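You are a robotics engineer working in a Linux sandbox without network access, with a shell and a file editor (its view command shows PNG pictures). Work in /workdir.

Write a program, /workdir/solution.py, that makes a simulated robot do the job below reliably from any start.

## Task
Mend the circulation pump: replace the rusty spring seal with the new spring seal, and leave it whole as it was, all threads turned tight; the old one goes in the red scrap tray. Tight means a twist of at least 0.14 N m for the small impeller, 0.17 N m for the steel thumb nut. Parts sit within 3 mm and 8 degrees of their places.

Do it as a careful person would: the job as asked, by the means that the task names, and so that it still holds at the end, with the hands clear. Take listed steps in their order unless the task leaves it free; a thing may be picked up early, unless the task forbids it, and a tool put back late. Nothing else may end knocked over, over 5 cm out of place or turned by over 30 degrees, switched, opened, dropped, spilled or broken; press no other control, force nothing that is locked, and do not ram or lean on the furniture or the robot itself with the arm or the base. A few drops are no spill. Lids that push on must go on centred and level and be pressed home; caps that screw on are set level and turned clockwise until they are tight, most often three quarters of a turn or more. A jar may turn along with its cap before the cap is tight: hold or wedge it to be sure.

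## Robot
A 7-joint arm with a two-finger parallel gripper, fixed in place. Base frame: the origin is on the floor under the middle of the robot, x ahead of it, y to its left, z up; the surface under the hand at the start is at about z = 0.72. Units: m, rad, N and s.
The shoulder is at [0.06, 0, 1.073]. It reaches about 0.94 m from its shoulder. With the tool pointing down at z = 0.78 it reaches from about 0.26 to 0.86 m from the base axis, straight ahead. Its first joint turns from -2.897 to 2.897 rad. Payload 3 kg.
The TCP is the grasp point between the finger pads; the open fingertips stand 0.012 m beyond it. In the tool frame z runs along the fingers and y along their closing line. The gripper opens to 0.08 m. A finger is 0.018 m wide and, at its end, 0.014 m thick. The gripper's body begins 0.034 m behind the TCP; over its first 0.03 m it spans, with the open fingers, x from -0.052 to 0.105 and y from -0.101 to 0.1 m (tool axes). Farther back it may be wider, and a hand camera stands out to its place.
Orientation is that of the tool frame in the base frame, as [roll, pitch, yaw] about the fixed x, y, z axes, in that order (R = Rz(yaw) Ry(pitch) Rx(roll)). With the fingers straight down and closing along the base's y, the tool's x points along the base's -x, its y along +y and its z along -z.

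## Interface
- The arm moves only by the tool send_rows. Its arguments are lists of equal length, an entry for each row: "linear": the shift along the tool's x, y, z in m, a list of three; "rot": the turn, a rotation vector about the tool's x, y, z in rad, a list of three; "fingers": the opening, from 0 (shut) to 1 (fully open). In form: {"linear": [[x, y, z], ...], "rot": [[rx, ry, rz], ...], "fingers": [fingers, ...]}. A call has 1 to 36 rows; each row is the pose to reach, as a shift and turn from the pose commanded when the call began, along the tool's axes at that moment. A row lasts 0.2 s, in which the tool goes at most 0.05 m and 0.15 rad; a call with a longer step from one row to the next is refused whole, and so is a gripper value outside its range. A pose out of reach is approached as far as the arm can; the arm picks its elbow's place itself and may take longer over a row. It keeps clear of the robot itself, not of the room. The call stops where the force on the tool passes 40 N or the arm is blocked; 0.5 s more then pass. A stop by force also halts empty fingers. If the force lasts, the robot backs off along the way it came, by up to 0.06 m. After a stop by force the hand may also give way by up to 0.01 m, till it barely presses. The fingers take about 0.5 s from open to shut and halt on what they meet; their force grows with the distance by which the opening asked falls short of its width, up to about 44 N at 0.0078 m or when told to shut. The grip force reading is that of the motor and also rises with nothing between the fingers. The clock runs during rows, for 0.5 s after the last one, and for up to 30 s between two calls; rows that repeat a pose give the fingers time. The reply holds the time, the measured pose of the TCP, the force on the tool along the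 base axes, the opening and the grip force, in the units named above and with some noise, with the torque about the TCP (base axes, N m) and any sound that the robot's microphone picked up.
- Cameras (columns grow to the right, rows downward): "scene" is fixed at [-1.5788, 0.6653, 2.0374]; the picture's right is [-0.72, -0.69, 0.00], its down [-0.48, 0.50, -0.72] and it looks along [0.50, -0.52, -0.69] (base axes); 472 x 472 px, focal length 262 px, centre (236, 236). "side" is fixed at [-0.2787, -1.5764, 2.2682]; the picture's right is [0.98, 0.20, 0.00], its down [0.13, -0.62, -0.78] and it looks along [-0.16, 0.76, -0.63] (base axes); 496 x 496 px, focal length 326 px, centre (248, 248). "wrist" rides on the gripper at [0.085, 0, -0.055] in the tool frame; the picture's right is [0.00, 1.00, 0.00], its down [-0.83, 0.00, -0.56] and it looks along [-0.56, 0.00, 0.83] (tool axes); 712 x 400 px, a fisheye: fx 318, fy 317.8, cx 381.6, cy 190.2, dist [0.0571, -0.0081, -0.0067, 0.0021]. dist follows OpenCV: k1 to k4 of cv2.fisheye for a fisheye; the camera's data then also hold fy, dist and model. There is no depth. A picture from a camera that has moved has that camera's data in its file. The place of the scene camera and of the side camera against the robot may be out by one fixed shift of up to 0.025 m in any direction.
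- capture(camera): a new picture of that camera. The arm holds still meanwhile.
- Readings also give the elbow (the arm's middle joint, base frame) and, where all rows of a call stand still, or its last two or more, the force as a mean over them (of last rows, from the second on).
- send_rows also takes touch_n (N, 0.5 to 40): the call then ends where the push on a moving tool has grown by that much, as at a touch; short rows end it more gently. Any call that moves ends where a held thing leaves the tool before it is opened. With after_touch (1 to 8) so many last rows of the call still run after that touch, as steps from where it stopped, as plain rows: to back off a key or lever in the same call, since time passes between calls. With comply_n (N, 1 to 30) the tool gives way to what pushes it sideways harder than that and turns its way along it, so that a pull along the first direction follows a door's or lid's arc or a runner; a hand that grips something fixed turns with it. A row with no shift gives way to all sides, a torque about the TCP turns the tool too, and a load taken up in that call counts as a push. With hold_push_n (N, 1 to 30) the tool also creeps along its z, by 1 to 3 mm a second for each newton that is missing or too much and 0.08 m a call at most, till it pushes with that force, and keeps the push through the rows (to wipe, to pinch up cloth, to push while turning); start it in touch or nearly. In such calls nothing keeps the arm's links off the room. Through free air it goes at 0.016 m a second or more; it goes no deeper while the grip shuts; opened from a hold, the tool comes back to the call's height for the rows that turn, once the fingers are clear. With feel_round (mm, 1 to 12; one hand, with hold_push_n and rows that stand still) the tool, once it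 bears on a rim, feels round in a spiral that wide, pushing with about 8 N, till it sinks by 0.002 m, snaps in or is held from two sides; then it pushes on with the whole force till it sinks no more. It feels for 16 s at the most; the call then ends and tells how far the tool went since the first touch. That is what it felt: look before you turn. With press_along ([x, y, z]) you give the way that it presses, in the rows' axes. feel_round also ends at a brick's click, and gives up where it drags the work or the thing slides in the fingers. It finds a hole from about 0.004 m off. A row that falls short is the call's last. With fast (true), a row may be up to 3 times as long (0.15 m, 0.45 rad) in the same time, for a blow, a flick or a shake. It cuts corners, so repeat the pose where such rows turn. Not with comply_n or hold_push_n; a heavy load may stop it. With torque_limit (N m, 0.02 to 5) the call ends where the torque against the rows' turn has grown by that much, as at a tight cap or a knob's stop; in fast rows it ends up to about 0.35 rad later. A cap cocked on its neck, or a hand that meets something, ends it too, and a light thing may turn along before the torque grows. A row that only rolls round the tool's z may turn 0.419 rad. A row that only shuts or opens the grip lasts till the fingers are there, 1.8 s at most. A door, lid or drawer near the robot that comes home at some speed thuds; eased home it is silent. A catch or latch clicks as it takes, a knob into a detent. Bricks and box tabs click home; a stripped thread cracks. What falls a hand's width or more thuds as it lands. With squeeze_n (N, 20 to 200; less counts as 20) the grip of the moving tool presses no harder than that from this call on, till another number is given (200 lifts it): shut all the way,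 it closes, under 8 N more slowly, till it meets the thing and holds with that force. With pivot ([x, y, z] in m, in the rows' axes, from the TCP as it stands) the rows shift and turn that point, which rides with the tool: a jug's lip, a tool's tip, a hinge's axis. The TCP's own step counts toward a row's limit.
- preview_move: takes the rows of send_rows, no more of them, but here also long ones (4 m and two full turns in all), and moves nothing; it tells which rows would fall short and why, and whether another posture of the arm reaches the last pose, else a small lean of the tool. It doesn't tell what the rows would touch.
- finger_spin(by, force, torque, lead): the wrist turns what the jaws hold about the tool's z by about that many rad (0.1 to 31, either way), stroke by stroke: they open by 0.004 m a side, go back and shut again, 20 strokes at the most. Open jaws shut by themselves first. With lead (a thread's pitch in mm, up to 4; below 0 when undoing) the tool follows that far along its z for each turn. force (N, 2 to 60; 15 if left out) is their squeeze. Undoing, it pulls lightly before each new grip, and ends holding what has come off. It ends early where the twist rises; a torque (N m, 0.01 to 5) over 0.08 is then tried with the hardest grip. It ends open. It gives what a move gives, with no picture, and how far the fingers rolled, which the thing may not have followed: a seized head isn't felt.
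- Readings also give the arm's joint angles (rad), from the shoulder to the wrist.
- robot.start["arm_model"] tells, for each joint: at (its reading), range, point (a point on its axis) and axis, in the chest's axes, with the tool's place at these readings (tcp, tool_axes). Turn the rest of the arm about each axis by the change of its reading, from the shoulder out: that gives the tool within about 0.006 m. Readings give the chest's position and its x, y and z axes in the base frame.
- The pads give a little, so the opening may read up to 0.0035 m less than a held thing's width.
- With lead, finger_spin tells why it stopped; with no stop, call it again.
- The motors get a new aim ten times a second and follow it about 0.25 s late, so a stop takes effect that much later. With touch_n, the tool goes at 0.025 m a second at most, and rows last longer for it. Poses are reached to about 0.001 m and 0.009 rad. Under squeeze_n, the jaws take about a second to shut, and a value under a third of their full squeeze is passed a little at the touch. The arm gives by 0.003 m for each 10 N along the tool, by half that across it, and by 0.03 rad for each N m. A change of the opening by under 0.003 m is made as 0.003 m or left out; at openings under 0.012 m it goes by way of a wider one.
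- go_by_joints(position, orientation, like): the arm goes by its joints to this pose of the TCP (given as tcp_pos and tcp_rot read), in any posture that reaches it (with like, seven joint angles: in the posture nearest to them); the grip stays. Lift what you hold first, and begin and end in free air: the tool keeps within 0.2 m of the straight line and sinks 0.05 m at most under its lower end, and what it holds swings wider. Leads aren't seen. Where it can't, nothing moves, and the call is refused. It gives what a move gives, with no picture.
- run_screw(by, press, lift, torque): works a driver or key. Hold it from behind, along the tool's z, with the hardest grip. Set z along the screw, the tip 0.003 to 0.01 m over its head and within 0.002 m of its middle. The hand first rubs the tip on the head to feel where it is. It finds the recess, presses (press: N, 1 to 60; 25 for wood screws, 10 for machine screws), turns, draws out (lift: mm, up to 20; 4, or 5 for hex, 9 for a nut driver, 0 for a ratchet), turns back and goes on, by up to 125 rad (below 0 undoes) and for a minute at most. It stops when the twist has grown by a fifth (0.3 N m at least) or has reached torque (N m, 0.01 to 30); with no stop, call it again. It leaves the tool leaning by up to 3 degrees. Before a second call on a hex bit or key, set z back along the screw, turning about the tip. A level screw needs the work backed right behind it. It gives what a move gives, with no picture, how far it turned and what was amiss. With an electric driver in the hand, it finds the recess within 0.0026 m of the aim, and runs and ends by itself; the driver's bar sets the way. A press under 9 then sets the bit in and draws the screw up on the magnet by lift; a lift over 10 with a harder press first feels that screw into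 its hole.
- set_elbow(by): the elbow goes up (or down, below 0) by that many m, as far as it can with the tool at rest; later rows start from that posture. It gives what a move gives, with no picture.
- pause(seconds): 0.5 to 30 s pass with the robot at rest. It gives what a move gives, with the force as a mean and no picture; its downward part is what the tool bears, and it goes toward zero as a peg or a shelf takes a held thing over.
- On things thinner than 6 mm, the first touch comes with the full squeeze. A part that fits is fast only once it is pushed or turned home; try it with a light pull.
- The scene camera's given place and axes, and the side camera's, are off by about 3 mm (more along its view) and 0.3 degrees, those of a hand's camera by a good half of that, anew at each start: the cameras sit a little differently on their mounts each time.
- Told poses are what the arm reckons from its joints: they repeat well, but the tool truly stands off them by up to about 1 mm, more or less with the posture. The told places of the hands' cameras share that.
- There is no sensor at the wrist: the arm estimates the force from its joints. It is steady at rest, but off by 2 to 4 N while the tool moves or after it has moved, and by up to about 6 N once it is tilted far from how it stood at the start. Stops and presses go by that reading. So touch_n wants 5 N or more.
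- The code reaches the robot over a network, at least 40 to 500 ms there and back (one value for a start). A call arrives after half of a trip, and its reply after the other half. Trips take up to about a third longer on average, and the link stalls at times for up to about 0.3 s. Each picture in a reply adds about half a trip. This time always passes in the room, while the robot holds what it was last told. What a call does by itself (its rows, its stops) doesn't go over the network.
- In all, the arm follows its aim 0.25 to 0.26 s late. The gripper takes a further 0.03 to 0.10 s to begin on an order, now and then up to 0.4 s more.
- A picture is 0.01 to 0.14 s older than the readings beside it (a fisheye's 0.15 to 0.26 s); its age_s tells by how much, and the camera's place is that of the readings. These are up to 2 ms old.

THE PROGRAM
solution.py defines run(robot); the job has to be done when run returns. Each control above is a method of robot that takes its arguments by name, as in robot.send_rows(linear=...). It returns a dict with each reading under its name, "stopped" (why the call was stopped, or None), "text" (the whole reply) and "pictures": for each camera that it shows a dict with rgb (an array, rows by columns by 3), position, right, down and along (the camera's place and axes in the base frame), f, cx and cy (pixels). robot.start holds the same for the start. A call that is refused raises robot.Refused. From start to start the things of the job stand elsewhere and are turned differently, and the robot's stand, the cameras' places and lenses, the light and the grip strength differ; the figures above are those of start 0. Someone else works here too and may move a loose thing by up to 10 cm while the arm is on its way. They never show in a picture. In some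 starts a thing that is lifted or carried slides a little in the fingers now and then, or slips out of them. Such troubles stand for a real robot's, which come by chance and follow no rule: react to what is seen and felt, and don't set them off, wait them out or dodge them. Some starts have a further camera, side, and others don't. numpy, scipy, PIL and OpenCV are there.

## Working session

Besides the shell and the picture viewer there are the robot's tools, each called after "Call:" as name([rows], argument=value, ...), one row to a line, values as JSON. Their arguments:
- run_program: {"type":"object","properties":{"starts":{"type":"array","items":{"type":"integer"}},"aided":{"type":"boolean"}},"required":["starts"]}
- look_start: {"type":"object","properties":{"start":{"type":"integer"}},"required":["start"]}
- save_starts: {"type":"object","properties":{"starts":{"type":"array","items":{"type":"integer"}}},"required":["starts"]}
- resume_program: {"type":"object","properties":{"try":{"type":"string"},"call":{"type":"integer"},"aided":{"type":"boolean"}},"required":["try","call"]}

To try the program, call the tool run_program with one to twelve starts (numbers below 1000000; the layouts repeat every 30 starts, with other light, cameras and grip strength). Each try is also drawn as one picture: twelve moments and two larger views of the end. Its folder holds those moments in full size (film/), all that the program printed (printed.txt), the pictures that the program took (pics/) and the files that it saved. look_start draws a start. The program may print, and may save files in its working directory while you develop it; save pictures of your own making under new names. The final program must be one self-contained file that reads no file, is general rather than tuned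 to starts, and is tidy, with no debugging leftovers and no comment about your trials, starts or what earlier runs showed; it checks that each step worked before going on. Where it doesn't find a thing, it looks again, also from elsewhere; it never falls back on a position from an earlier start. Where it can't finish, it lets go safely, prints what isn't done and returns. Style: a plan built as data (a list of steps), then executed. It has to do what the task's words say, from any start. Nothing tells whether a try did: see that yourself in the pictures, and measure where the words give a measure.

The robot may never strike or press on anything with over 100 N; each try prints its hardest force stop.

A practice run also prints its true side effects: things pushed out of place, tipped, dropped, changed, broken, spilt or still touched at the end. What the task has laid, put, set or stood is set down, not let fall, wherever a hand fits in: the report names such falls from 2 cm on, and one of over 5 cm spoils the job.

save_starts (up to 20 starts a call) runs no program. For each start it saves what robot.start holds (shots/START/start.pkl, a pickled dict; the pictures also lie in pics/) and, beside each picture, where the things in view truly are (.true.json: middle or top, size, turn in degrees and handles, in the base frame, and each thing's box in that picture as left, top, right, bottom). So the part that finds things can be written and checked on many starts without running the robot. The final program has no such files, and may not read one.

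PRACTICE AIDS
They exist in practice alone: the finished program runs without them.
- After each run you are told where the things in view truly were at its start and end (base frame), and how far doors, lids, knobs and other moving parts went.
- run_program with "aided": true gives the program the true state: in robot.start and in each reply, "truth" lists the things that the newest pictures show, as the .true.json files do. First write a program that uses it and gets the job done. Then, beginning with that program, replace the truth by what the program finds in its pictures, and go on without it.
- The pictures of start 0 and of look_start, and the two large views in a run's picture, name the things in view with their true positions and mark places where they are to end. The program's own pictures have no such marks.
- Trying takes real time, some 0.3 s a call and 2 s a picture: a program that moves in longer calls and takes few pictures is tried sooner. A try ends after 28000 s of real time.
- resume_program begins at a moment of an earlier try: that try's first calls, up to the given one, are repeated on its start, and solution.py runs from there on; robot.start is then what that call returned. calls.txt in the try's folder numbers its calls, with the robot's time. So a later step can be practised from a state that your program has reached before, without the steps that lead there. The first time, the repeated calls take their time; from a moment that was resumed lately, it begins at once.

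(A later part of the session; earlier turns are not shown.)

Call:
run_program(starts=[128,129,130,131,132,133,134,135,136,137,138,139])

```text
start 128: the program ran to its end; ended at 1306 s after 550 calls; force stops 0; side effects: none; picture: runs/036_start128/film.png
truly, at the start (base frame, m): new spring seal middle [0.518, 0.608, 0.728], turned 128.0 degrees; small pump housing middle [0.588, 0.418, 0.828], turned -45.0 degrees; steel thumb nut middle [0.632, 0.462, 0.847], turned -45.0 degrees; steel thumb nut middle [0.533, 0.431, 0.847], turned -45.0 degrees; steel thumb nut middle [0.601, 0.363, 0.847], turned -45.0 degrees; red scrap tray top [0.412, 0.527, 0.724], turned 101.0 degrees
truly, at the end (base frame, m): wear ring middle [0.59, 0.42, 0.832], turned -161.0 degrees; small pump housing middle [0.588, 0.419, 0.828], turned -45.0 degrees; small impeller middle [0.591, 0.421, 0.823], turned -124.0 degrees; steel thumb nut middle [0.632, 0.462, 0.847], turned 145.0 degrees; steel thumb nut middle [0.533, 0.431, 0.847], turned -83.0 degrees; steel thumb nut middle [0.601, 0.363, 0.847], turned 126.0 degrees; rusty spring seal middle [0.412, 0.528, 0.732], turned -45.0 degrees; red scrap tray top [0.412, 0.528, 0.724], turned 101.0 degrees; red scrap tray middle [0.412, 0.528, 0.735], turned 101.0 degrees; pump leaflet middle [0.663, 0.692, 0.853], turned -35.0 degrees
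The pump is mended, and the rusty seal is in the scrap tray.

start 129: the program ran to its end; ended at 1183 s after 561 calls; force stops 0; side effects: none; picture: runs/036_start129/film.png
truly, at the start (base frame, m): new spring seal middle [0.503, 0.605, 0.728], turned 160.0 degrees; small pump housing middle [0.588, 0.418, 0.828], turned -45.0 degrees; steel thumb nut middle [0.632, 0.462, 0.847], turned -45.0 degrees; steel thumb nut middle [0.533, 0.431, 0.847], turned -45.0 degrees; steel thumb nut middle [0.601, 0.363, 0.847], turned -45.0 degrees; red scrap tray top [0.391, 0.675, 0.724], turned 88.0 degrees; red scrap tray middle [0.391, 0.675, 0.735], turned 88.0 degrees
truly, at the end (base frame, m): wear ring middle [0.591, 0.421, 0.832], turned -51.0 degrees; small pump housing middle [0.589, 0.419, 0.828], turned -45.0 degrees; small impeller middle [0.591, 0.421, 0.823], turned 15.0 degrees; steel thumb nut middle [0.632, 0.462, 0.847], turned -65.0 degrees; steel thumb nut middle [0.533, 0.431, 0.847], turned -85.0 degrees; steel thumb nut middle [0.601, 0.363, 0.847], turned 121.0 degrees; rusty spring seal middle [0.39, 0.675, 0.732], turned -60.0 degrees; red scrap tray top [0.391, 0.675, 0.724], turned 88.0 degrees; red scrap tray middle [0.391, 0.675, 0.735], turned 88.0 degrees; pump leaflet middle [0.571, 0.796, 0.853], turned -45.0 degrees
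put on wear ring: the part has left the fingers
The pump is mended, and the rusty seal is in the scrap tray.

start 130: the program ran to its end; ended at 1124 s after 529 calls; force stops 0; side effects: none; picture: runs/036_start130/film.png
truly, at the start (base frame, m): new spring seal middle [0.367, 0.522, 0.728], turned 87.0 degrees; small pump housing middle [0.482, 0.383, 0.828], turned -45.0 degrees; small impeller middle [0.484, 0.385, 0.823], turned -45.0 degrees; steel thumb nut middle [0.525, 0.426, 0.847], turned -45.0 degrees; steel thumb nut middle [0.427, 0.395, 0.847], turned -45.0 degrees; steel thumb nut middle [0.495, 0.328, 0.847], turned -45.0 degrees; red scrap tray top [0.261, 0.668, 0.724], turned -170.0 degrees
truly, at the end (base frame, m): new spring seal middle [0.485, 0.385, 0.799], turned 87.0 degrees; wear ring middle [0.484, 0.385, 0.832], turned 122.0 degrees; small pump housing middle [0.482, 0.383, 0.828], turned -45.0 degrees; small impeller middle [0.484, 0.385, 0.823], turned 27.0 degrees; steel thumb nut middle [0.525, 0.426, 0.847], turned 124.0 degrees; steel thumb nut middle [0.427, 0.395, 0.847], turned -47.0 degrees; steel thumb nut middle [0.495, 0.328, 0.847], turned -170.0 degrees; rusty spring seal middle [0.261, 0.669, 0.732], turned -15.0 degrees; red scrap tray top [0.261, 0.669, 0.724], turned -170.0 degrees; pump leaflet middle [0.522, 0.715, 0.853], turned -51.0 degrees; red scrap tray middle [0.261, 0.669, 0.735], turned -170.0 degrees
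The pump is mended, and the rusty seal is in the scrap tray.

start 131: the program ran to its end; ended at 1081 s after 534 calls; force stops 0; side effects: none; picture: runs/036_start131/film.png
truly, at the start (base frame, m): new spring seal middle [0.368, 0.42, 0.728], turned -12.0 degrees; small pump housing middle [0.553, 0.383, 0.828], turned -45.0 degrees; steel thumb nut middle [0.596, 0.426, 0.847], turned -45.0 degrees; steel thumb nut middle [0.498, 0.395, 0.847], turned -45.0 degrees; steel thumb nut middle [0.565, 0.328, 0.847], turned -45.0 degrees; red scrap tray top [0.393, 0.615, 0.724], turned -40.0 degrees
truly, at the end (base frame, m): wear ring middle [0.556, 0.385, 0.832], turned 129.0 degrees; small pump housing middle [0.553, 0.383, 0.828], turned -45.0 degrees; small impeller middle [0.555, 0.385, 0.823], turned 6.0 degrees; steel thumb nut middle [0.596, 0.426, 0.847], turned 132.0 degrees; steel thumb nut middle [0.498, 0.395, 0.847], turned -83.0 degrees; steel thumb nut middle [0.565, 0.328, 0.847], turned 130.0 degrees; rusty spring seal middle [0.397, 0.613, 0.732], turned -45.0 degrees; red scrap tray top [0.394, 0.615, 0.724], turned -40.0 degrees; pump leaflet middle [0.618, 0.701, 0.853], turned -45.0 degrees; red scrap tray middle [0.394, 0.615, 0.735], turned -40.0 degrees
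The pump is mended, and the rusty seal is in the scrap tray.

start 132: the program ran to its end; ended at 1377 s after 629 calls; force stops 1, the hardest at 40 N; side effects: none; picture: runs/036_start132/film.png
truly, at the start (base frame, m): new spring seal middle [0.609, 0.498, 0.728], turned 111.0 degrees; small pump housing middle [0.623, 0.312, 0.828], turned -45.0 degrees; steel thumb nut middle [0.667, 0.356, 0.847], turned -45.0 degrees; steel thumb nut middle [0.569, 0.325, 0.847], turned -45.0 degrees; steel thumb nut middle [0.636, 0.257, 0.847], turned -45.0 degrees; red scrap tray top [0.476, 0.579, 0.724], turned 8.0 degrees
truly, at the end (base frame, m): wear ring middle [0.626, 0.315, 0.832], turned 140.0 degrees; small pump housing middle [0.624, 0.313, 0.828], turned -45.0 degrees; small impeller middle [0.626, 0.315, 0.823], turned -146.0 degrees; steel thumb nut middle [0.667, 0.356, 0.847], turned 140.0 degrees; steel thumb nut middle [0.569, 0.325, 0.847], turned -130.0 degrees; steel thumb nut middle [0.636, 0.257, 0.847], turned 148.0 degrees; rusty spring seal middle [0.476, 0.58, 0.732], turned -30.0 degrees; red scrap tray top [0.476, 0.579, 0.724], turned 8.0 degrees; red scrap tray middle [0.476, 0.579, 0.735], turned 8.0 degrees; pump leaflet middle [0.649, 0.682, 0.853], turned -44.0 degrees
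put on impeller: a part does not go home
put on impeller: stopped in row 1: the force on the tool passed its limit at 40 N (the readings are from after the stop); the commanded pose is now the measured one
tighten right nut: something is in the way of the fingers
The pump is mended, and the rusty seal is in the scrap tray.

start 133: the program ran to its end; ended at 1277 s after 560 calls; force stops 0; side effects: none; picture: runs/036_start133/film.png
truly, at the start (base frame, m): new spring seal middle [0.606, 0.527, 0.728], turned 63.0 degrees; small pump housing middle [0.623, 0.383, 0.828], turned -45.0 degrees; steel thumb nut middle [0.667, 0.426, 0.847], turned -45.0 degrees; steel thumb nut middle [0.569, 0.395, 0.847], turned -45.0 degrees; steel thumb nut middle [0.636, 0.328, 0.847], turned -45.0 degrees; red scrap tray top [0.482, 0.621, 0.724], turned -90.0 degrees
truly, at the end (base frame, m): wear ring middle [0.625, 0.385, 0.832], turned 134.0 degrees; small pump housing middle [0.623, 0.383, 0.828], turned -45.0 degrees; small impeller middle [0.626, 0.385, 0.823], turned 8.0 degrees; steel thumb nut middle [0.667, 0.426, 0.847], turned 39.0 degrees; steel thumb nut middle [0.569, 0.395, 0.847], turned -72.0 degrees; steel thumb nut middle [0.636, 0.328, 0.847], turned 125.0 degrees; rusty spring seal middle [0.483, 0.62, 0.732], turned -60.0 degrees; red scrap tray top [0.482, 0.621, 0.724], turned -90.0 degrees; red scrap tray middle [0.482, 0.621, 0.735], turned -90.0 degrees; pump leaflet middle [0.653, 0.758, 0.853], turned -45.0 degrees
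The pump is mended, and the rusty seal is in the scrap tray.

start 134: the program ran to its end; ended at 1119 s after 540 calls; force stops 0; side effects: none; picture: runs/036_start134/film.png
truly, at the start (base frame, m): new spring seal middle [0.133, 0.667, 0.728], turned -94.0 degrees; small pump housing middle [0.22, 0.562, 0.828], turned 0.0 degrees; steel thumb nut middle [0.22, 0.623, 0.847], turned 0.0 degrees; steel thumb nut middle [0.172, 0.532, 0.847], turned 0.0 degrees; steel thumb nut middle [0.267, 0.532, 0.847], turned 0.0 degrees; red scrap tray top [0.058, 0.489, 0.724], turned -14.0 degrees
truly, at the end (base frame, m): wear ring middle [0.22, 0.565, 0.832], turned -78.0 degrees; small pump housing middle [0.22, 0.562, 0.828], turned 0.0 degrees; small impeller middle [0.22, 0.565, 0.823], turned -123.0 degrees; steel thumb nut middle [0.22, 0.623, 0.847], turned 162.0 degrees; steel thumb nut middle [0.172, 0.532, 0.847], turned -4.0 degrees; steel thumb nut middle [0.267, 0.532, 0.847], turned -167.0 degrees; rusty spring seal middle [0.058, 0.49, 0.732], turned 15.0 degrees; red scrap tray top [0.058, 0.489, 0.724], turned -14.0 degrees; red scrap tray middle [0.058, 0.489, 0.735], turned -14.0 degrees; pump leaflet middle [0.041, 0.832, 0.853], turned -2.0 degrees
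The pump is mended, and the rusty seal is in the scrap tray.

start 135: the program ran to its end; ended at 1147 s after 542 calls; force stops 0; side effects: none; picture: runs/036_start135/film.png
truly, at the start (base frame, m): new spring seal middle [0.444, 0.358, 0.728], turned 125.0 degrees; small pump housing middle [0.553, 0.312, 0.828], turned -45.0 degrees; steel thumb nut middle [0.596, 0.356, 0.847], turned -45.0 degrees; steel thumb nut middle [0.498, 0.325, 0.847], turned -45.0 degrees; steel thumb nut middle [0.565, 0.257, 0.847], turned -45.0 degrees; red scrap tray top [0.419, 0.571, 0.724], turned -162.0 degrees
truly, at the end (base frame, m): wear ring middle [0.555, 0.314, 0.832], turned 131.0 degrees; small pump housing middle [0.553, 0.313, 0.828], turned -45.0 degrees; small impeller middle [0.555, 0.315, 0.823], turned 0.0 degrees; steel thumb nut middle [0.596, 0.356, 0.847], turned 133.0 degrees; steel thumb nut middle [0.498, 0.325, 0.847], turned -153.0 degrees; steel thumb nut middle [0.565, 0.257, 0.847], turned 178.0 degrees; rusty spring seal middle [0.419, 0.572, 0.732], turned -15.0 degrees; red scrap tray top [0.42, 0.571, 0.724], turned -162.0 degrees; red scrap tray middle [0.42, 0.571, 0.735], turned -162.0 degrees; pump leaflet middle [0.6, 0.657, 0.853], turned -45.0 degrees
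The pump is mended, and the rusty seal is in the scrap tray.

start 136: the program ran to its end; ended at 1169 s after 535 calls; force stops 0; side effects: none; picture: runs/036_start136/film.png
truly, at the start (base frame, m): new spring seal middle [0.475, 0.538, 0.728], turned 49.0 degrees; small pump housing middle [0.659, 0.418, 0.828], turned -45.0 degrees; steel thumb nut middle [0.702, 0.462, 0.847], turned -45.0 degrees; steel thumb nut middle [0.604, 0.431, 0.847], turned -45.0 degrees; steel thumb nut middle [0.671, 0.364, 0.847], turned -45.0 degrees; red scrap tray top [0.371, 0.653, 0.724], turned 91.0 degrees
truly, at the end (base frame, m): wear ring middle [0.661, 0.421, 0.832], turned 135.0 degrees; small pump housing middle [0.659, 0.419, 0.828], turned -45.0 degrees; small impeller middle [0.661, 0.421, 0.823], turned 17.0 degrees; steel thumb nut middle [0.702, 0.462, 0.847], turned -154.0 degrees; steel thumb nut middle [0.604, 0.431, 0.847], turned -104.0 degrees; steel thumb nut middle [0.671, 0.364, 0.847], turned 150.0 degrees; rusty spring seal middle [0.371, 0.652, 0.732], turned -60.0 degrees; red scrap tray top [0.371, 0.654, 0.724], turned 91.0 degrees; pump leaflet middle [0.692, 0.773, 0.853], turned -45.0 degrees; red scrap tray middle [0.371, 0.654, 0.735], turned 91.0 degrees
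The pump is mended, and the rusty seal is in the scrap tray.

start 137: the program ran to its end; ended at 1087 s after 526 calls; force stops 0; side effects: none; picture: runs/036_start137/film.png
truly, at the start (base frame, m): new spring seal middle [0.551, 0.473, 0.728], turned 119.0 degrees; small pump housing middle [0.588, 0.277, 0.828], turned -45.0 degrees; steel thumb nut middle [0.632, 0.32, 0.847], turned -45.0 degrees; steel thumb nut middle [0.533, 0.289, 0.847], turned -45.0 degrees; steel thumb nut middle [0.601, 0.222, 0.847], turned -45.0 degrees; red scrap tray top [0.354, 0.539, 0.724], turned -107.0 degrees
truly, at the end (base frame, m): wear ring middle [0.591, 0.279, 0.832], turned 121.0 degrees; small pump housing middle [0.589, 0.277, 0.828], turned -45.0 degrees; small impeller middle [0.59, 0.279, 0.823], turned -90.0 degrees; steel thumb nut middle [0.632, 0.32, 0.847], turned 124.0 degrees; steel thumb nut middle [0.533, 0.289, 0.847], turned -160.0 degrees; steel thumb nut middle [0.601, 0.222, 0.847], turned 162.0 degrees; rusty spring seal middle [0.354, 0.542, 0.732], turned -75.0 degrees; red scrap tray top [0.355, 0.54, 0.724], turned -107.0 degrees; pump leaflet middle [0.612, 0.637, 0.853], turned -46.0 degrees; red scrap tray middle [0.355, 0.54, 0.735], turned -107.0 degrees
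The pump is mended, and the rusty seal is in the scrap tray.

start 138: the program ran to its end; ended at 1443 s after 668 calls; force stops 0; side effects: none; picture: runs/036_start138/film.png
truly, at the start (base frame, m): new spring seal middle [0.36, 0.473, 0.728], turned -115.0 degrees; small pump housing middle [0.553, 0.383, 0.828], turned -45.0 degrees; small impeller middle [0.555, 0.385, 0.823], turned -45.0 degrees; steel thumb nut middle [0.596, 0.426, 0.847], turned -45.0 degrees; steel thumb nut middle [0.498, 0.395, 0.847], turned -45.0 degrees; steel thumb nut middle [0.565, 0.328, 0.847], turned -45.0 degrees; red scrap tray top [0.387, 0.65, 0.724], turned -49.0 degrees
truly, at the end (base frame, m): new spring seal middle [0.556, 0.385, 0.799], turned -115.0 degrees; wear ring middle [0.555, 0.385, 0.832], turned 139.0 degrees; small pump housing middle [0.553, 0.383, 0.828], turned -45.0 degrees; small impeller middle [0.555, 0.385, 0.823], turned 8.0 degrees; steel thumb nut middle [0.596, 0.426, 0.847], turned -8.0 degrees; steel thumb nut middle [0.498, 0.395, 0.847], turned 33.0 degrees; steel thumb nut middle [0.565, 0.328, 0.847], turned 142.0 degrees; rusty spring seal middle [0.387, 0.65, 0.732], turned -35.0 degrees; red scrap tray top [0.387, 0.65, 0.724], turned -49.0 degrees; pump leaflet middle [0.605, 0.686, 0.853], turned -49.0 degrees; red scrap tray middle [0.387, 0.65, 0.735], turned -49.0 degrees
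park rear nut: the part has left the fingers
put on left nut: the part has left the fingers
put on rear nut: the part has left the fingers
The pump is mended, and the rusty seal is in the scrap tray.

start 139: the program ran to its end; ended at 1152 s after 550 calls; force stops 0; side effects: none; picture: runs/036_start139/film.png
truly, at the start (base frame, m): new spring seal middle [0.386, 0.36, 0.728], turned -136.0 degrees; small pump housing middle [0.588, 0.277, 0.828], turned -45.0 degrees; small impeller middle [0.59, 0.279, 0.823], turned -45.0 degrees; steel thumb nut middle [0.631, 0.32, 0.847], turned -45.0 degrees; steel thumb nut middle [0.533, 0.289, 0.847], turned -45.0 degrees; steel thumb nut middle [0.601, 0.222, 0.847], turned -45.0 degrees; red scrap tray top [0.276, 0.58, 0.724], turned -45.0 degrees
truly, at the end (base frame, m): wear ring middle [0.591, 0.279, 0.832], turned 140.0 degrees; small pump housing middle [0.588, 0.277, 0.828], turned -45.0 degrees; small impeller middle [0.59, 0.279, 0.823], turned -7.0 degrees; steel thumb nut middle [0.631, 0.32, 0.847], turned 125.0 degrees; steel thumb nut middle [0.533, 0.289, 0.847], turned -65.0 degrees; steel thumb nut middle [0.601, 0.222, 0.847], turned 133.0 degrees; rusty spring seal middle [0.283, 0.574, 0.732], turned 0.0 degrees; red scrap tray top [0.276, 0.58, 0.724], turned -45.0 degrees; pump leaflet middle [0.65, 0.611, 0.853], turned -43.0 degrees
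The pump is mended, and the rusty seal is in the scrap tray.
```

```bash
cd /workdir && cat runs/036_start132/printed.txt; wc -l runs/036_start132/calls.txt; grep -n -i -E "stop|limit|touch" runs/036_start132/calls.txt | head -20; sed -n 1,10p runs/036_start132/calls.txt | cut -c1-250; ls runs/036_start132/pics | head -5; ls runs/036_start132/pics | wc -l
```

```text
put on impeller: a part does not go home
put on impeller: stopped in row 1: the force on the tool passed its limit at 40 N (the readings are from after the stop); the commanded pose is now the measured one
tighten right nut: something is in the way of the fingers
The pump is mended, and the rusty seal is in the scrap tray.
629 runs/036_start132/calls.txt
1 0.1 s capture
2 2.8 s send_rows
3 3.0 s capture
4 5.3 s send_rows
5 5.6 s capture
6 9.3 s send_rows
7 9.6 s capture
8 13.3 s send_rows
9 13.5 s capture
10 17.2 s send_rows
000_scene.json
000_scene.png
000_side.json
000_side.png
000_wrist.json
108
```

```bash
cd /workdir && ls src && wc -l src/* && cat build.sh && cat dev_wrap.py
```

```text
a_model.py
b_vision.py
c_bench.py
d_arm.py
e_mechanic.py
f_plan.py
  196 src/a_model.py
  222 src/b_vision.py
  268 src/c_bench.py
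  174 src/d_arm.py
  591 src/e_mechanic.py
   38 src/f_plan.py
 1489 total
#!/bin/bash
# usage: build.sh final | build.sh dev [RESUME] [LAST] [experiment file]
cd /workdir
cat src/[a-y]_*.py | python3 -c "
import sys,re
s=sys.stdin.read(); s=re.sub(r'\n+(# -{64})', r'\n\n\n\1', s); sys.stdout.write(s.rstrip('\n')+'\n')" > solution.py
if [ "$1" = dev ]; then
  printf "\nRESUME = ${2:-None}\nLAST = ${3:-None}\nEXPERIMENT = None\n" >> solution.py
  cat dev_wrap.py >> solution.py
  [ -n "$4" ] && cat $4 >> solution.py
fi
python3 -c "import ast;ast.parse(open('solution.py').read())"; python3 -m pyflakes solution.py 2>/dev/null | head; wc -l solution.py


# ================================================================ development only
import pickle as _pickle, functools as _ft, time as _time, traceback as _tb, os as _os
_LOG = open("log.txt", "w")
_S = dict(n=0, t=0.0, depth=0, truth=None, m=None, views={})
def _log(s):
    _LOG.write(f"{_S['n']:4d} {_S['t']:6.1f} " + "  " * _S["depth"] + s + "\n"); _LOG.flush()
def _mm(a): return str(np.round(np.asarray(a, float) * 1000, 1).tolist()).replace(" ", "")
def _name(part):
    return next((k for k, v in _S["m"].parts.items() if v is part), "?")
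_TN = {"nut": "nut", "housing": "housing", "wear ring": "wear", "impeller": "impeller", "rusty seal": "rusty", "new seal": "new"}
def _true(part, near):
    if not _S["truth"] or near is None: return ""
    key = next(v for k, v in _TN.items() if k in _name(part))
    c = [t for t in _S["truth"] if key in t["name"] and "centre" in t]
    if not c: return " (no truth)"
    t = min(c, key=lambda t: np.linalg.norm(np.array(t["centre"][:2]) - near[:2]))
    p = np.array([*t["centre"][:2], t["foot_top_z"][0]]); y = ""
    if key == "housing":
        p += 0.0035 * heading(np.radians(t["yaw"] + 90)); y = f" dyaw {np.degrees(wrap(near[3] - np.radians(t['yaw'] + 90))):.1f}"
    return f" est-true {_mm(near[:3] - p)} tilt {t['tilt']} yaw {t['yaw']}{y}"
DROP = dict(per_m=0.0, most=0, rng=None, only=None)
def _maybe_drop(name, kw):
    m = _S["m"]
    if name != "send_rows" or not DROP["most"] or m is None or not m.hold or not m.arm.load or m.hold.part.fitted: return False
    if DROP["only"] and not any(k in _name(m.hold.part) for k in DROP["only"]): return False
    if DROP["rng"] is None: DROP["rng"] = np.random.default_rng(int(m.bench.pump[0] * 1e7) % 100000 + DROP.get("seed", 0))
    steps = np.linalg.norm(np.diff(np.vstack([[0, 0, 0], kw["linear"]]), axis=0), axis=1)
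    hit = np.flatnonzero(DROP["rng"].random(len(steps)) < DROP["per_m"] * steps)
    if not len(hit): return False
    k = hit[0]; DROP["most"] -= 1
    for key in ("linear", "rot", "fingers"): kw[key] = list(kw[key][:k + 3])
    kw["fingers"][min(k + 1, len(kw["fingers"]) - 1):] = [(m.arm.load + 0.008) / 0.08] * (len(kw["fingers"]) - min(k + 1, len(kw["fingers"]) - 1))
    at = m.arm.aim + m.arm.aim_axes @ np.array(kw["linear"][k]); _S["drop"] = local(m.bench.pump, at + m.arm.aim_axes @ m.hold.offset)
    _log(f"DROP {_name(m.hold.part)} at {_mm(_S['drop'])}"); return True
class _Proxy:
    def __init__(s, r): s._r = r; s.start = r.start; s.Refused = r.Refused
    def __getattr__(s, name):
        def call(**kw):
            cut = _maybe_drop(name, kw)
            try: rep = getattr(s._r, name)(**kw)
            except s.Refused as e:
                _S["n"] += 1; _log(f"!! REFUSED {name} {e}"); raise
            _S["n"] += 1
            if cut and not rep["stopped"]: rep = dict(rep, stopped="DROP: the held thing left the tool")
            if name == "capture":
                _S["truth"] = rep.get("truth"); a = _S["m"].arm
                _S["views"][_S["n"]] = dict(tcp=a.tcp, axes=a.axes, width=a.width, mount=_S["m"].mount, truth=rep.get("truth"), cam={k: v for k, v in rep["pictures"]["wrist"].items() if k != "rgb"})
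                _pickle.dump(_S["views"], open("views.pkl", "wb")); _log("picture")
            else:
                _S["t"] = rep["time_s"]; o = {k: v for k, v in kw.items() if k not in ("linear", "rot", "fingers")}
                extra = [l for l in rep["text"].split("\n") if "reach" in l or "felt" in l or "feel" in l]
                _log(f". {len(kw.get('linear', []))}r d{_mm(kw['linear'][-1]) if 'linear' in kw else ''} rz{kw['rot'][-1][2] if 'rot' in kw else 0:.2f} f{kw['fingers'][-1] * 80 if 'fingers' in kw else 0:.0f} {o or ''} -> {_mm(rep['tcp_pos'])} w{rep['width'] * 1000:.1f} g{rep['grip_force']:.0f} F{np.round(rep['wrist_force']).astype(int).tolist()} Tz{rep['ft_torque'][2]:.2f} J7 {rep['joint angles'][6] + .785:.2f}"
                     + (f" STOP {rep['stopped'][:70]}" if rep["stopped"] else "") + (f" HEARD {rep['heard']}" if rep.get("heard") else "") + (f" {extra}" if extra and not rep["stopped"] or "feel_round" in kw else ""))
            return rep
        return call
def _wrap(cls, name):
    f = getattr(cls, name)
    @_ft.wraps(f)
    def g(self, *a, **k):
        part = next((x for x in a if isinstance(x, Part)), None) or (getattr(self, "hold", None) and self.hold.part)
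        _log(f"> {name} {_name(part) if part else ''}"); _S["depth"] += 1
        try: r = f(self, *a, **k)
        except Exception as e:
            _S["depth"] -= 1; _log(f"!! {name}: {type(e).__name__} {e}"); raise
        _S["depth"] -= 1; m = _S["m"]; s = ""
        if name == "choose_hand": s = f"uv {_mm(local(m.bench.pump, r[0]))} yaw {np.degrees(wrap(r[2] - m.bench.pump[3])):.0f} tilt {np.degrees(r[3]):.0f}"
        elif name in ("note_hold", "recheck_hold"): s = f"{r} offset {_mm(m.hold.offset)} seen {_mm(m.hold.seen) if m.hold.seen is not None else None} turn {np.degrees(wrap(m.hold.turn)):.1f}" + _true(part, m.held_pose())
        elif name == "feel_top": s = f"{r * 1000:.1f} mm"
        elif name == "review": s = "; ".join(f"{_name(p)} {_mm(local(m.bench.pump, p.pose[:3]))}{np.degrees(p.pose[3:]).round() if tipped(p.pose) else ''}" + _true(p, p.pose) for p in r)
        elif name == "search": s = _mm(local(m.bench.pump, part.pose[:3])) + str(np.degrees(part.pose[3:]).round()) + _true(part, part.pose)
        elif name == "offer": s = f"{r} h {_mm(m.held_pose()[:3] - part.home[:3])}"
        elif name == "survey":
            s = f"pump {_mm(m.bench.pump[:3])} {np.degrees(m.bench.pump[3]):.1f} mount {_mm(m.mount)} span {_mm(m.bench.span)} tray {_mm(local(m.bench.pump, m.bench.tray[:3]))} seal {_mm(local(m.bench.pump, m.parts['new seal'].pose[:3]))} housing spot {_mm(local(m.bench.pump, m.parts['housing'].spot))}"
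        elif r is not None and not isinstance(r, tuple): s = str(r)
        if s: _log(f"< {name} {s}")
        return r
    setattr(cls, name, g)
_steps = [(s.skill.__name__, s.part) for s in PLAN]
for _n in ("survey find_pump search search_tray choose_hand note_hold recheck_hold note_slip pick_up draw_in set_down feel_top unscrew offer "
           "take_off park scrap put_on run_down resists tighten withdraw").split(): _wrap(Mechanic, _n)
_wrap(Bench, "review")
PLAN = [Step(getattr(Mechanic, n), p) for n, p in _steps]
_KN = {k: v for k, v in globals().items() if isinstance(v, Kind)}
def _save(m, index):
    if m.bench is None or m.hold: return
    b = {k: v for k, v in vars(m.bench).items() if k not in ("parts", "flat", "cells", "backdrop", "rim_gap")}
    b["backdrop"], b["rim_gap"] = np.float32(m.bench.backdrop), np.float32(m.bench.rim_gap)
    st = dict(index=index, call=_S["n"], mount=m.mount, arm={k: v for k, v in vars(m.arm).items() if k != "robot"}, bench=b if index <= 1 else {"tray": m.bench.tray},
              parts={n: dict(home=p.home, pose=p.pose, fitted=p.fitted, fallen=p.fallen, spot=p.spot) for n, p in m.parts.items()})
    _S.setdefault("states", {})[index] = _pickle.loads(_pickle.dumps(st)); _pickle.dump(_S["states"], open("states.pkl", "wb"))
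def _load(robot, folder, index):
    states = _pickle.load(open(f"/workdir/runs/{folder}/states.pkl", "rb")); st = states[index]
    m = Mechanic.__new__(Mechanic); m.robot, m.mount, m.hold, m.shunned = robot, st["mount"], None, []
    m.arm = Arm.__new__(Arm); vars(m.arm).update(st["arm"], robot=robot)
    b = m.bench = Bench.__new__(Bench); vars(b).update(states[1]["bench"]); b.tray = st["bench"]["tray"]
    b.flat = b.CORNER + b.CELL * np.stack([*np.indices(b.SIZE), np.zeros(b.SIZE)], -1); b.cells = placed(b.pump, b.flat)
    m.parts = {n: Part(KINDS[n], **p) for n, p in st["parts"].items()}; b.parts = list(m.parts.values())
    m.view = type("V", (), dict(tcp=np.zeros(3)))
    _S["n"] = st["call"]; _S["states"] = {k: v for k, v in states.items() if k <= index}
    return m
def run(robot):
    robot = _Proxy(robot); first = RESUME[1] if RESUME else 0
    m = _S["m"] = _load(robot, *RESUME) if RESUME else Mechanic(robot)
    try:
        if EXPERIMENT: return EXPERIMENT(m)
        for index, step in list(enumerate(PLAN))[first:LAST]:
            _log(f"==== {index} {step}"); _save(m, index)
            if not m.perform(step):
                [m.perform(s) for s in RETREAT]; print("Not done from", index, step); return
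        _save(m, index + 1); print(f"done, {_S['t']:.0f} s, cpu {_time.process_time():.0f}")
    except Exception:
        print(_tb.format_exc()[-1500:])
```

View /workdir/runs/036_start132/film.png

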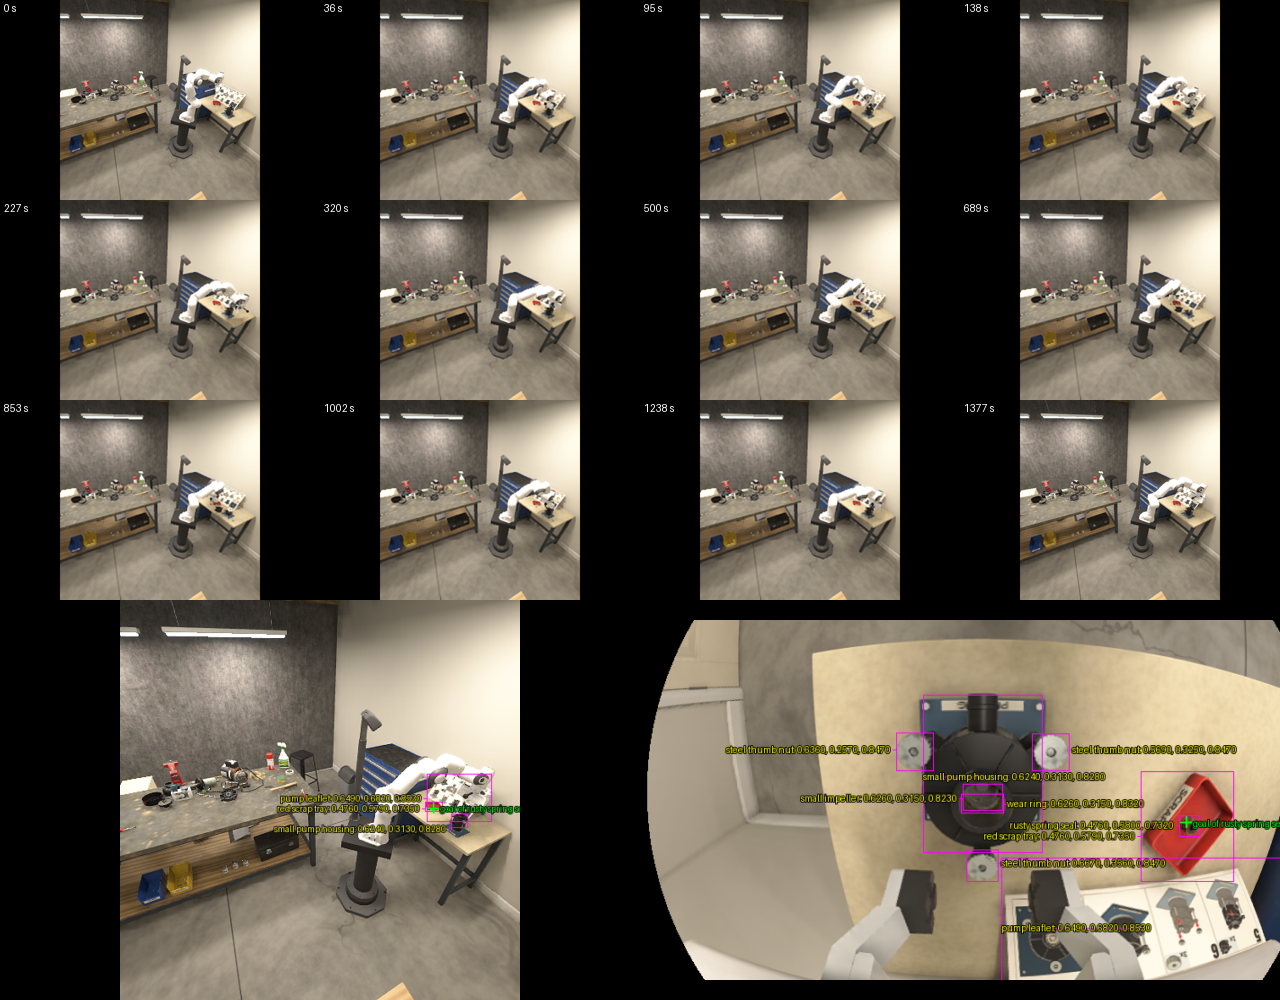

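```bash
cd /workdir && sed -n 1,330p src/e_mechanic.py
```

```text
# ---------------------------------------------------------------- the work

@dataclass
class Hold:
    """How a part sits in the hand."""
    part: Part
    offset: np.ndarray       # its origin in the tool frame
    turn: float              # its yaw less the hand's
    tilt: float              # the hand's tilt at which it is upright
    lies: bool = False       # it will lie on its side when it is let go
    seen: np.ndarray = None  # its origin as the wrist camera makes it out


NUTS = ("left nut", "right nut", "rear nut")
KINDS = {**dict.fromkeys(NUTS, NUT), "housing": HOUSING, "wear ring": RING, "impeller": IMPELLER,
         "rusty seal": OLD_SEAL, "new seal": NEW_SEAL}


class Mechanic:
    """The skills that the plan is made of."""
    HOVER = 0.06
    TILTS = np.radians([0, -7, -14, -21, -30, -40, -52, 7, 14, 28])
    MARGINS = {0.0: 99, 0.003: 0.5, 0.006: 0.15, 0.012: 0.08}  # room round the hand, and the cost of lacking it
    LOOKOUTS = ((-0.02, 0.16, 0), (-0.02, -0.12, 0), (-0.02, 0.36, 0), (0.02, 0.1, -1), (0.02, -0.08, 1),
                (-0.08, 0.0, 0))

    def __init__(self, robot):
        self.robot, self.arm = robot, Arm(robot)
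        self.mount, self.parts = np.zeros(6), {}
        self.view = self.bench = self.hold = None
        self.shunned = []  # the hand's yaws and tilts that have led to trouble in this step

    # ------------------------------------------------------------ looking

    def look(self):
        picture = self.robot.capture(camera="wrist")["pictures"]["wrist"]
        self.view = View(picture, self.arm.tcp, self.arm.axes, self.arm.width, self.mount)
        return self.view

    def look_from(self, tcp, yaw, tilt=-0.3):
        """Looks from a place, or from as near to it as the arm reaches with ease."""
        while self.arm.stretch(tcp, tool_axes(yaw, tilt)) > 0.95:
            tcp = tcp - 0.01 * heading(self.arm.bearing(tcp))
        if self.bench:
            self.travel(tcp, yaw, tilt)
        else:
            self.arm.move(tcp, yaw, tilt)
        return self.look()

    def look_about(self, near=None):
        """Yields views of the table, first those of a likely place."""
        pump, (right, left) = self.bench.pump, self.bench.span
        likely = [] if near is None else [(*local(pump, near[:3])[:2], 0)]
        for u, v, side in [*likely, *self.LOOKOUTS]:
            place = [np.clip(u, -0.1, 0.03), np.clip(v, right + 0.08, left - 0.13), 0.22]
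            yield self.look_from(placed(pump, place), pump[3] + side * 1.3)

    def search(self, part, near=None):
        """Looks all over the table for a part that is not where it was expected."""
        part.fallen, best, pose = True, 0.0, None
        for view in self.look_about(near):
            part.pose = None
            self.bench.review(view)
            if score := self.bench.find(view, part, view.tcp, 0.26, least=best):
                best, pose = score, part.pose
            part.pose = pose
            if best > Bench.SURE and not tipped(pose):
                return
        if pose is None:
            raise Setback("a part is not to be seen on the table")

    def search_tray(self):
        if not any(self.bench.find_tray(view) for view in self.look_about(self.bench.tray)):
            raise Setback("the red tray is not to be seen")

    def find_pump(self):
        """Gives the pump's rough pose and a view of it from above."""
        arm, ahead = self.arm, self.arm.bearing(self.arm.tcp)
        for swing in (None, 0.0, 0.6, 1.2, 0.4, -0.4, -1.2):
            if swing is None:
                view = self.look()
            else:
                view = self.look_from(arm.shoulder + 0.45 * heading(ahead + swing) + 0.03 * UP, ahead + swing, 0.0)
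            pump, score = spot_pump(view, TABLE_GUESS)
            if score > 0.15:
                bearing = arm.bearing(pump)
                view = self.look_from(placed(np.array([*pump[:3], bearing]), [-0.07, -0.05, 0.35]), bearing)
                pump, score = spot_pump(view, TABLE_GUESS)
                if score > 0.3:
                    return pump, view
        raise Setback("the pump is not to be seen")

    # ------------------------------------------------------------ getting about

    def bulk(self, opening):
        """Points on the hand and under what it holds, in the tool frame."""
        hold, points = self.hold, [hand_points(opening)]
        for drum in hold.part.kind.shape if hold else ():
            rim = circle(drum.radius) + [drum.x, drum.y, max(drum.bottom, 0.004)]
            points.append(hold.offset + placed(np.array([0, 0, 0, hold.turn]), rim) @ tool_axes(0, hold.tilt))
        return np.concatenate(points)

    def travel(self, tcp, yaw, tilt=0.0, opening=None):
        """Takes the hand up, across and down, high enough to clear everything on the way."""
        arm, bench = self.arm, self.bench
        heights = bench.heights([0.012])
        if apart(tcp, arm.aim) > 0.03:  # a loose part may have been moved into the way
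            heights = np.maximum(heights, bench.level + HOUSING.height + 0.008)
        path = arm.path(tcp, yaw, tilt, 0.01)
        points = self.bulk(max(arm.opening, opening or 0))
        room = bench.clearance(heights, path[:, :3], tool_axes(path[:, 3], path[:, 4]), points)
        floor = (path[:, 2:3] - room).max() + 0.002
        if floor > arm.aim[2] + 0.001:
            arm.rise(floor)
        arm.move([*tcp[:2], max(tcp[2], floor)], yaw, tilt, opening, step=0.025 if self.hold else 0.047)
        if floor > tcp[2] + 0.001:
            arm.move(tcp, step=0.035)

    def turning_tilts(self, part, yaws, tilts):
        """The tilts to which the hand goes on from these, to turn a tipped part towards upright.

        A part that lies askew to the hand cannot be turned, only carried to a better place.
        """
        least, most, along = self.TILTS.min(), self.TILTS.max(), np.cos(yaws - part.pose[3])
        forward = along > 0 if lying(part.pose) and part.kind.one_way else tilts < (least + most) / 2
        return np.where(lying(part.pose) & (abs(along) < 0.97), tilts, np.where(forward, most, least))

    def grips(self, part, yaws, tilts):
        """For yaws and tilts of the hand, the TCP from a part's foot and what speaks against holding it so."""
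        arm, kind = self.arm, part.kind
        reach = -tool_axes(yaws, tilts) @ self.hold.offset if self.hold else kind.grip_height(tilts)[:, None] * UP
        costs = 0.3 * (tilts != 0) + 0.2 * abs(tilts)
        for yaw, tilt in self.shunned:
            costs += np.exp(-(wrap(yaws - yaw) / 0.3) ** 2 - ((tilts - tilt) / 0.1) ** 2)
        if not self.hold and tipped(part.pose):
            turns = self.turning_tilts(part, yaws, tilts) - tilts
            costs += 2 * np.minimum(np.pi / 2 - abs(turns), 1) ** 2
            costs -= 0.4 * (yaws == arm.yaw) * (abs(tilts - arm.tilt) < 0.01) * (apart(part.pose, arm.tcp) < 0.03)
            if lying(part.pose):
                costs += abs(np.sin(2 * (yaws - part.pose[3])))
                reach += np.sign(turns)[:, None] * kind.height / 2 * heading(yaws)
        if not self.hold and kind.keyed:
            costs += 99 * (abs(arm.turn_to(part.home, yaws + part.home[3] - part.pose[3])[1]) > arm.WRIST_LIMIT)
        return reach, costs

    def choose_hand(self, part, feet, costs, tilts):
        """The best foot for a part, and the hand's place, yaw and tilt to hold it there."""
        arm, bench = self.arm, self.bench
        count = 24 if len(feet) > 1 else 60
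        yaws, tilts = (grid.ravel() for grid in np.meshgrid(arm.yaw + np.arange(count) * 2 * np.pi / count, tilts))
        axes, points = tool_axes(yaws, tilts), self.bulk(part.kind.opening)
        heights = bench.heights(self.MARGINS, part)
        reach, awkward = self.grips(part, yaws, tilts)
        best, choice = 90, None
        for index in np.argsort(costs)[:300]:
            if costs[index] + awkward.min() > best:
                break
            foot, tcps = feet[index], feet[index] + reach
            total = costs[index] + awkward + arm.effort(tcps, yaws, tilts)
            if self.hold and self.hold.lies:  # there is room to right it where its top points away from the pump
                total += 1 - heading(yaws + self.hold.turn) @ (foot - bench.pump[:3]) / apart(foot, bench.pump)
            if tilts.any():
                forearm = arm.shoulder + arm.wrist_centre(tcps, axes), axes_of([*foot, arm.bearing(foot)])
                total += 3 * (tilts != 0) * (bench.clearance(heights, *forearm, arm.UNDER_FOREARM)[:, 0] < 0)
            hopeful = total < best
            cramped = bench.clearance(heights, tcps[hopeful], axes[hopeful], points) < 0
            total[hopeful] += cramped @ list(self.MARGINS.values())
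            pick = np.argmin(total)
            if total[pick] < best:
                best, choice = total[pick], (foot, tcps[pick], yaws[pick], tilts[pick])
        if choice is None:
            raise Cramped("there is no room for the hand")
        return choice

    def hovers_over(self, tcp, yaw, tilt):
        arm = self.arm
        return apart(tcp, arm.tcp) < 0.015 and abs(wrap(yaw - arm.yaw)) < 0.05 and abs(tilt - arm.tilt) < 0.05

    # ------------------------------------------------------------ holding

    def grip(self, part):
        """Shuts the fingers on a part. Tells whether they have it."""
        arm, kind, pose = self.arm, part.kind, part.pose
        least, most = (kind.height, np.hypot(kind.width, kind.height)) if tipped(pose) else (kind.width, kind.width)
        arm.set_fingers(least - 0.008)
        if not least - 0.0038 < arm.width < most + 0.002:
            arm.set_fingers(kind.opening)
            return False
        hold = Hold(part, (pose[:3] - arm.tcp) @ arm.axes * [1, 0, 1], pose[3] - arm.yaw, arm.tilt)
        if tipped(pose):
            hold.tilt = float(self.turning_tilts(part, arm.yaw, arm.tilt))
            hold.offset = -kind.grip_height(hold.tilt) * UP @ tool_axes(0, hold.tilt)
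            hold.lies = pose[4] - abs(hold.tilt - arm.tilt) > 0.7
            if not lying(pose):
                hold.turn = np.pi * (hold.tilt < arm.tilt)
        self.hold, arm.load, part.pose = hold, least, None
        return True

    def held_pose(self, offset=None):
        offset = self.hold.offset if offset is None else offset
        return np.array([*(self.arm.tcp + self.arm.axes @ offset), self.arm.yaw + self.hold.turn])

    def let_go(self):
        part = self.hold.part
        part.pose, self.hold, self.arm.load = self.held_pose(), None, None
        self.arm.set_fingers(part.kind.opening)

    def note_hold(self):
        """Takes down how a part that was just gripped looks in the hand. Tells whether it sits well."""
        pose, match = self.bench.align(self.look(), self.hold.part.kind, self.held_pose(), 0.005)
        if match < 0.35 or apart(pose, self.held_pose()) > 0.003:
            return False
        self.hold.seen, self.hold.turn = (pose[:3] - self.arm.tcp) @ self.arm.axes, pose[3] - self.arm.yaw
        return True

    def recheck_hold(self):
        """Measures how far the part has slid or turned in the fingers. Tells whether it still sits well."""
        hold, kind = self.hold, self.hold.part.kind
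        before = self.held_pose(hold.seen)
        pose, match = fit(self.look(), kind.shape, before, 0.007, "zw" if kind.keyed else "z", 0.15)
        if match < 0.35:
            return False
        slide = (pose - before)[:3] @ self.arm.axes
        hold.offset, hold.seen, hold.turn = hold.offset + slide, hold.seen + slide, hold.turn + (pose - before)[3]
        return hold.offset[2] < kind.grip + 0.004

    def note_slip(self):
        """Gives up the hold of a part that has fallen, and finds it again."""
        part, where = self.hold.part, self.held_pose()
        self.hold, self.arm.load, part.fitted = None, None, False
        self.arm.move(self.arm.aim + 0.02 * UP, opening=part.kind.opening)
        if apart(where, part.home) < 0.02 and self.feel_top(part) > -0.001:
            part.fitted = True
        else:
            self.search(part, where)

    # ------------------------------------------------------------ loose parts

    def pick_up(self, part):
        """Grips a loose part, with the hand tilted where there is no other way."""
        arm, bench, kind = self.arm, self.bench, part.kind
        fresh = False
        for _ in range(12):
            if part.pose is None:
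                self.search(part)
            foot, tcp, yaw, tilt = self.choose_hand(part, [bench.foot(part)], [0.0], self.TILTS)
            if fresh and self.hovers_over(tcp, yaw, tilt):
                arm.move(tcp + self.HOVER * UP, opening=kind.opening)
                arm.lower(tcp[2], slow=0.008)
                was_tipped = tipped(part.pose)
                if arm.tcp[2] < tcp[2] + 0.0025 and self.grip(part):
                    if was_tipped or self.note_hold():
                        part.fallen = was_tipped
                        self.draw_in()
                        return
                    self.let_go()
                self.shunned.append((yaw, tilt))
                arm.rise(tcp[2] + self.HOVER)
            else:
                self.travel(tcp + self.HOVER * UP, yaw, tilt, kind.opening)
            fresh = part in bench.review(self.look())
            if not fresh:
                self.shunned.append((yaw, tilt))
                self.search(part, foot)
        raise Setback("a loose part cannot be gripped")

    def draw_in(self):
        """Takes a part that was gripped near the table's edge further in, before it is lifted high."""
        arm, bench = self.arm, self.bench
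        goals = arm.aim + 0.008 * UP + np.concatenate([circle(0.02), circle(0.04)])
        clear = bench.clearance(bench.heights([0.006]), goals, arm.axes, self.bulk(arm.width))[:, 0] > 0
        gaps = bench.lookup(bench.rim_gap, goals) * clear
        if bench.lookup(bench.rim_gap, arm.aim) < min(0.05, gaps.max()):
            arm.rise(goals[0, 2])
            arm.move(goals[np.argmax(gaps)], step=0.005, touch_n=8)

    def set_down(self, spots):
        """Stands the held part on the best of the places that spots() gives, and looks where it is."""
        arm, bench, part = self.arm, self.bench, self.hold.part
        under = None
        for _ in range(8):
            feet, costs = spots()
            if under is not None:
                costs = costs - 0.03 * (apart(feet, under) < 0.006)
            foot, tcp, yaw, tilt = self.choose_hand(part, feet, costs, [self.hold.tilt])
            if under is not None and self.hovers_over(tcp, yaw, tilt):
                arm.move(tcp + self.HOVER * UP)
                arm.lower(tcp[2] - 0.005)
                if arm.tcp[2] < tcp[2] + 0.0075:
                    self.let_go()
                    part.pose[2] = foot[2]
                    arm.rise(tcp[2] + self.HOVER)
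                    if part not in bench.review(self.look()):
                        self.search(part, foot)
                    return
                self.shunned.append((yaw, tilt))
                arm.rise(tcp[2] + self.HOVER)
            else:
                self.travel(tcp + self.HOVER * UP, yaw, tilt)
            bench.review(self.look())
            under = foot
        raise Setback("there is no place to set a part down")

    def put_aside(self):
        part = self.hold.part
        self.set_down(lambda: self.bench.free_spots(part, self.arm.shoulder))

    def tray_spots(self):
        """Places in the tray, which is looked for if it is not under the hand as expected."""
        if apart(self.view.tcp, self.bench.tray) < 0.04 and not self.bench.find_tray(self.view):
            self.search_tray()
        return self.bench.tray_spots()

    def take(self, part):
        """Gets a part into the hand, from wherever it is."""
        housing = self.parts["housing"]
        if self.hold and self.hold.part is not part:
            self.put_aside()
        if part.fitted:
            self.take_off(part)
        elif not self.hold:
            try:
                self.pick_up(part)
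            except Cramped:
                if part is housing or housing.fitted or apart(housing.pose, part.pose) > 0.19:
                    self.search(part, part.pose)
                    raise
                self.pick_up(housing)
                self.put_aside()
                self.pick_up(part)
```

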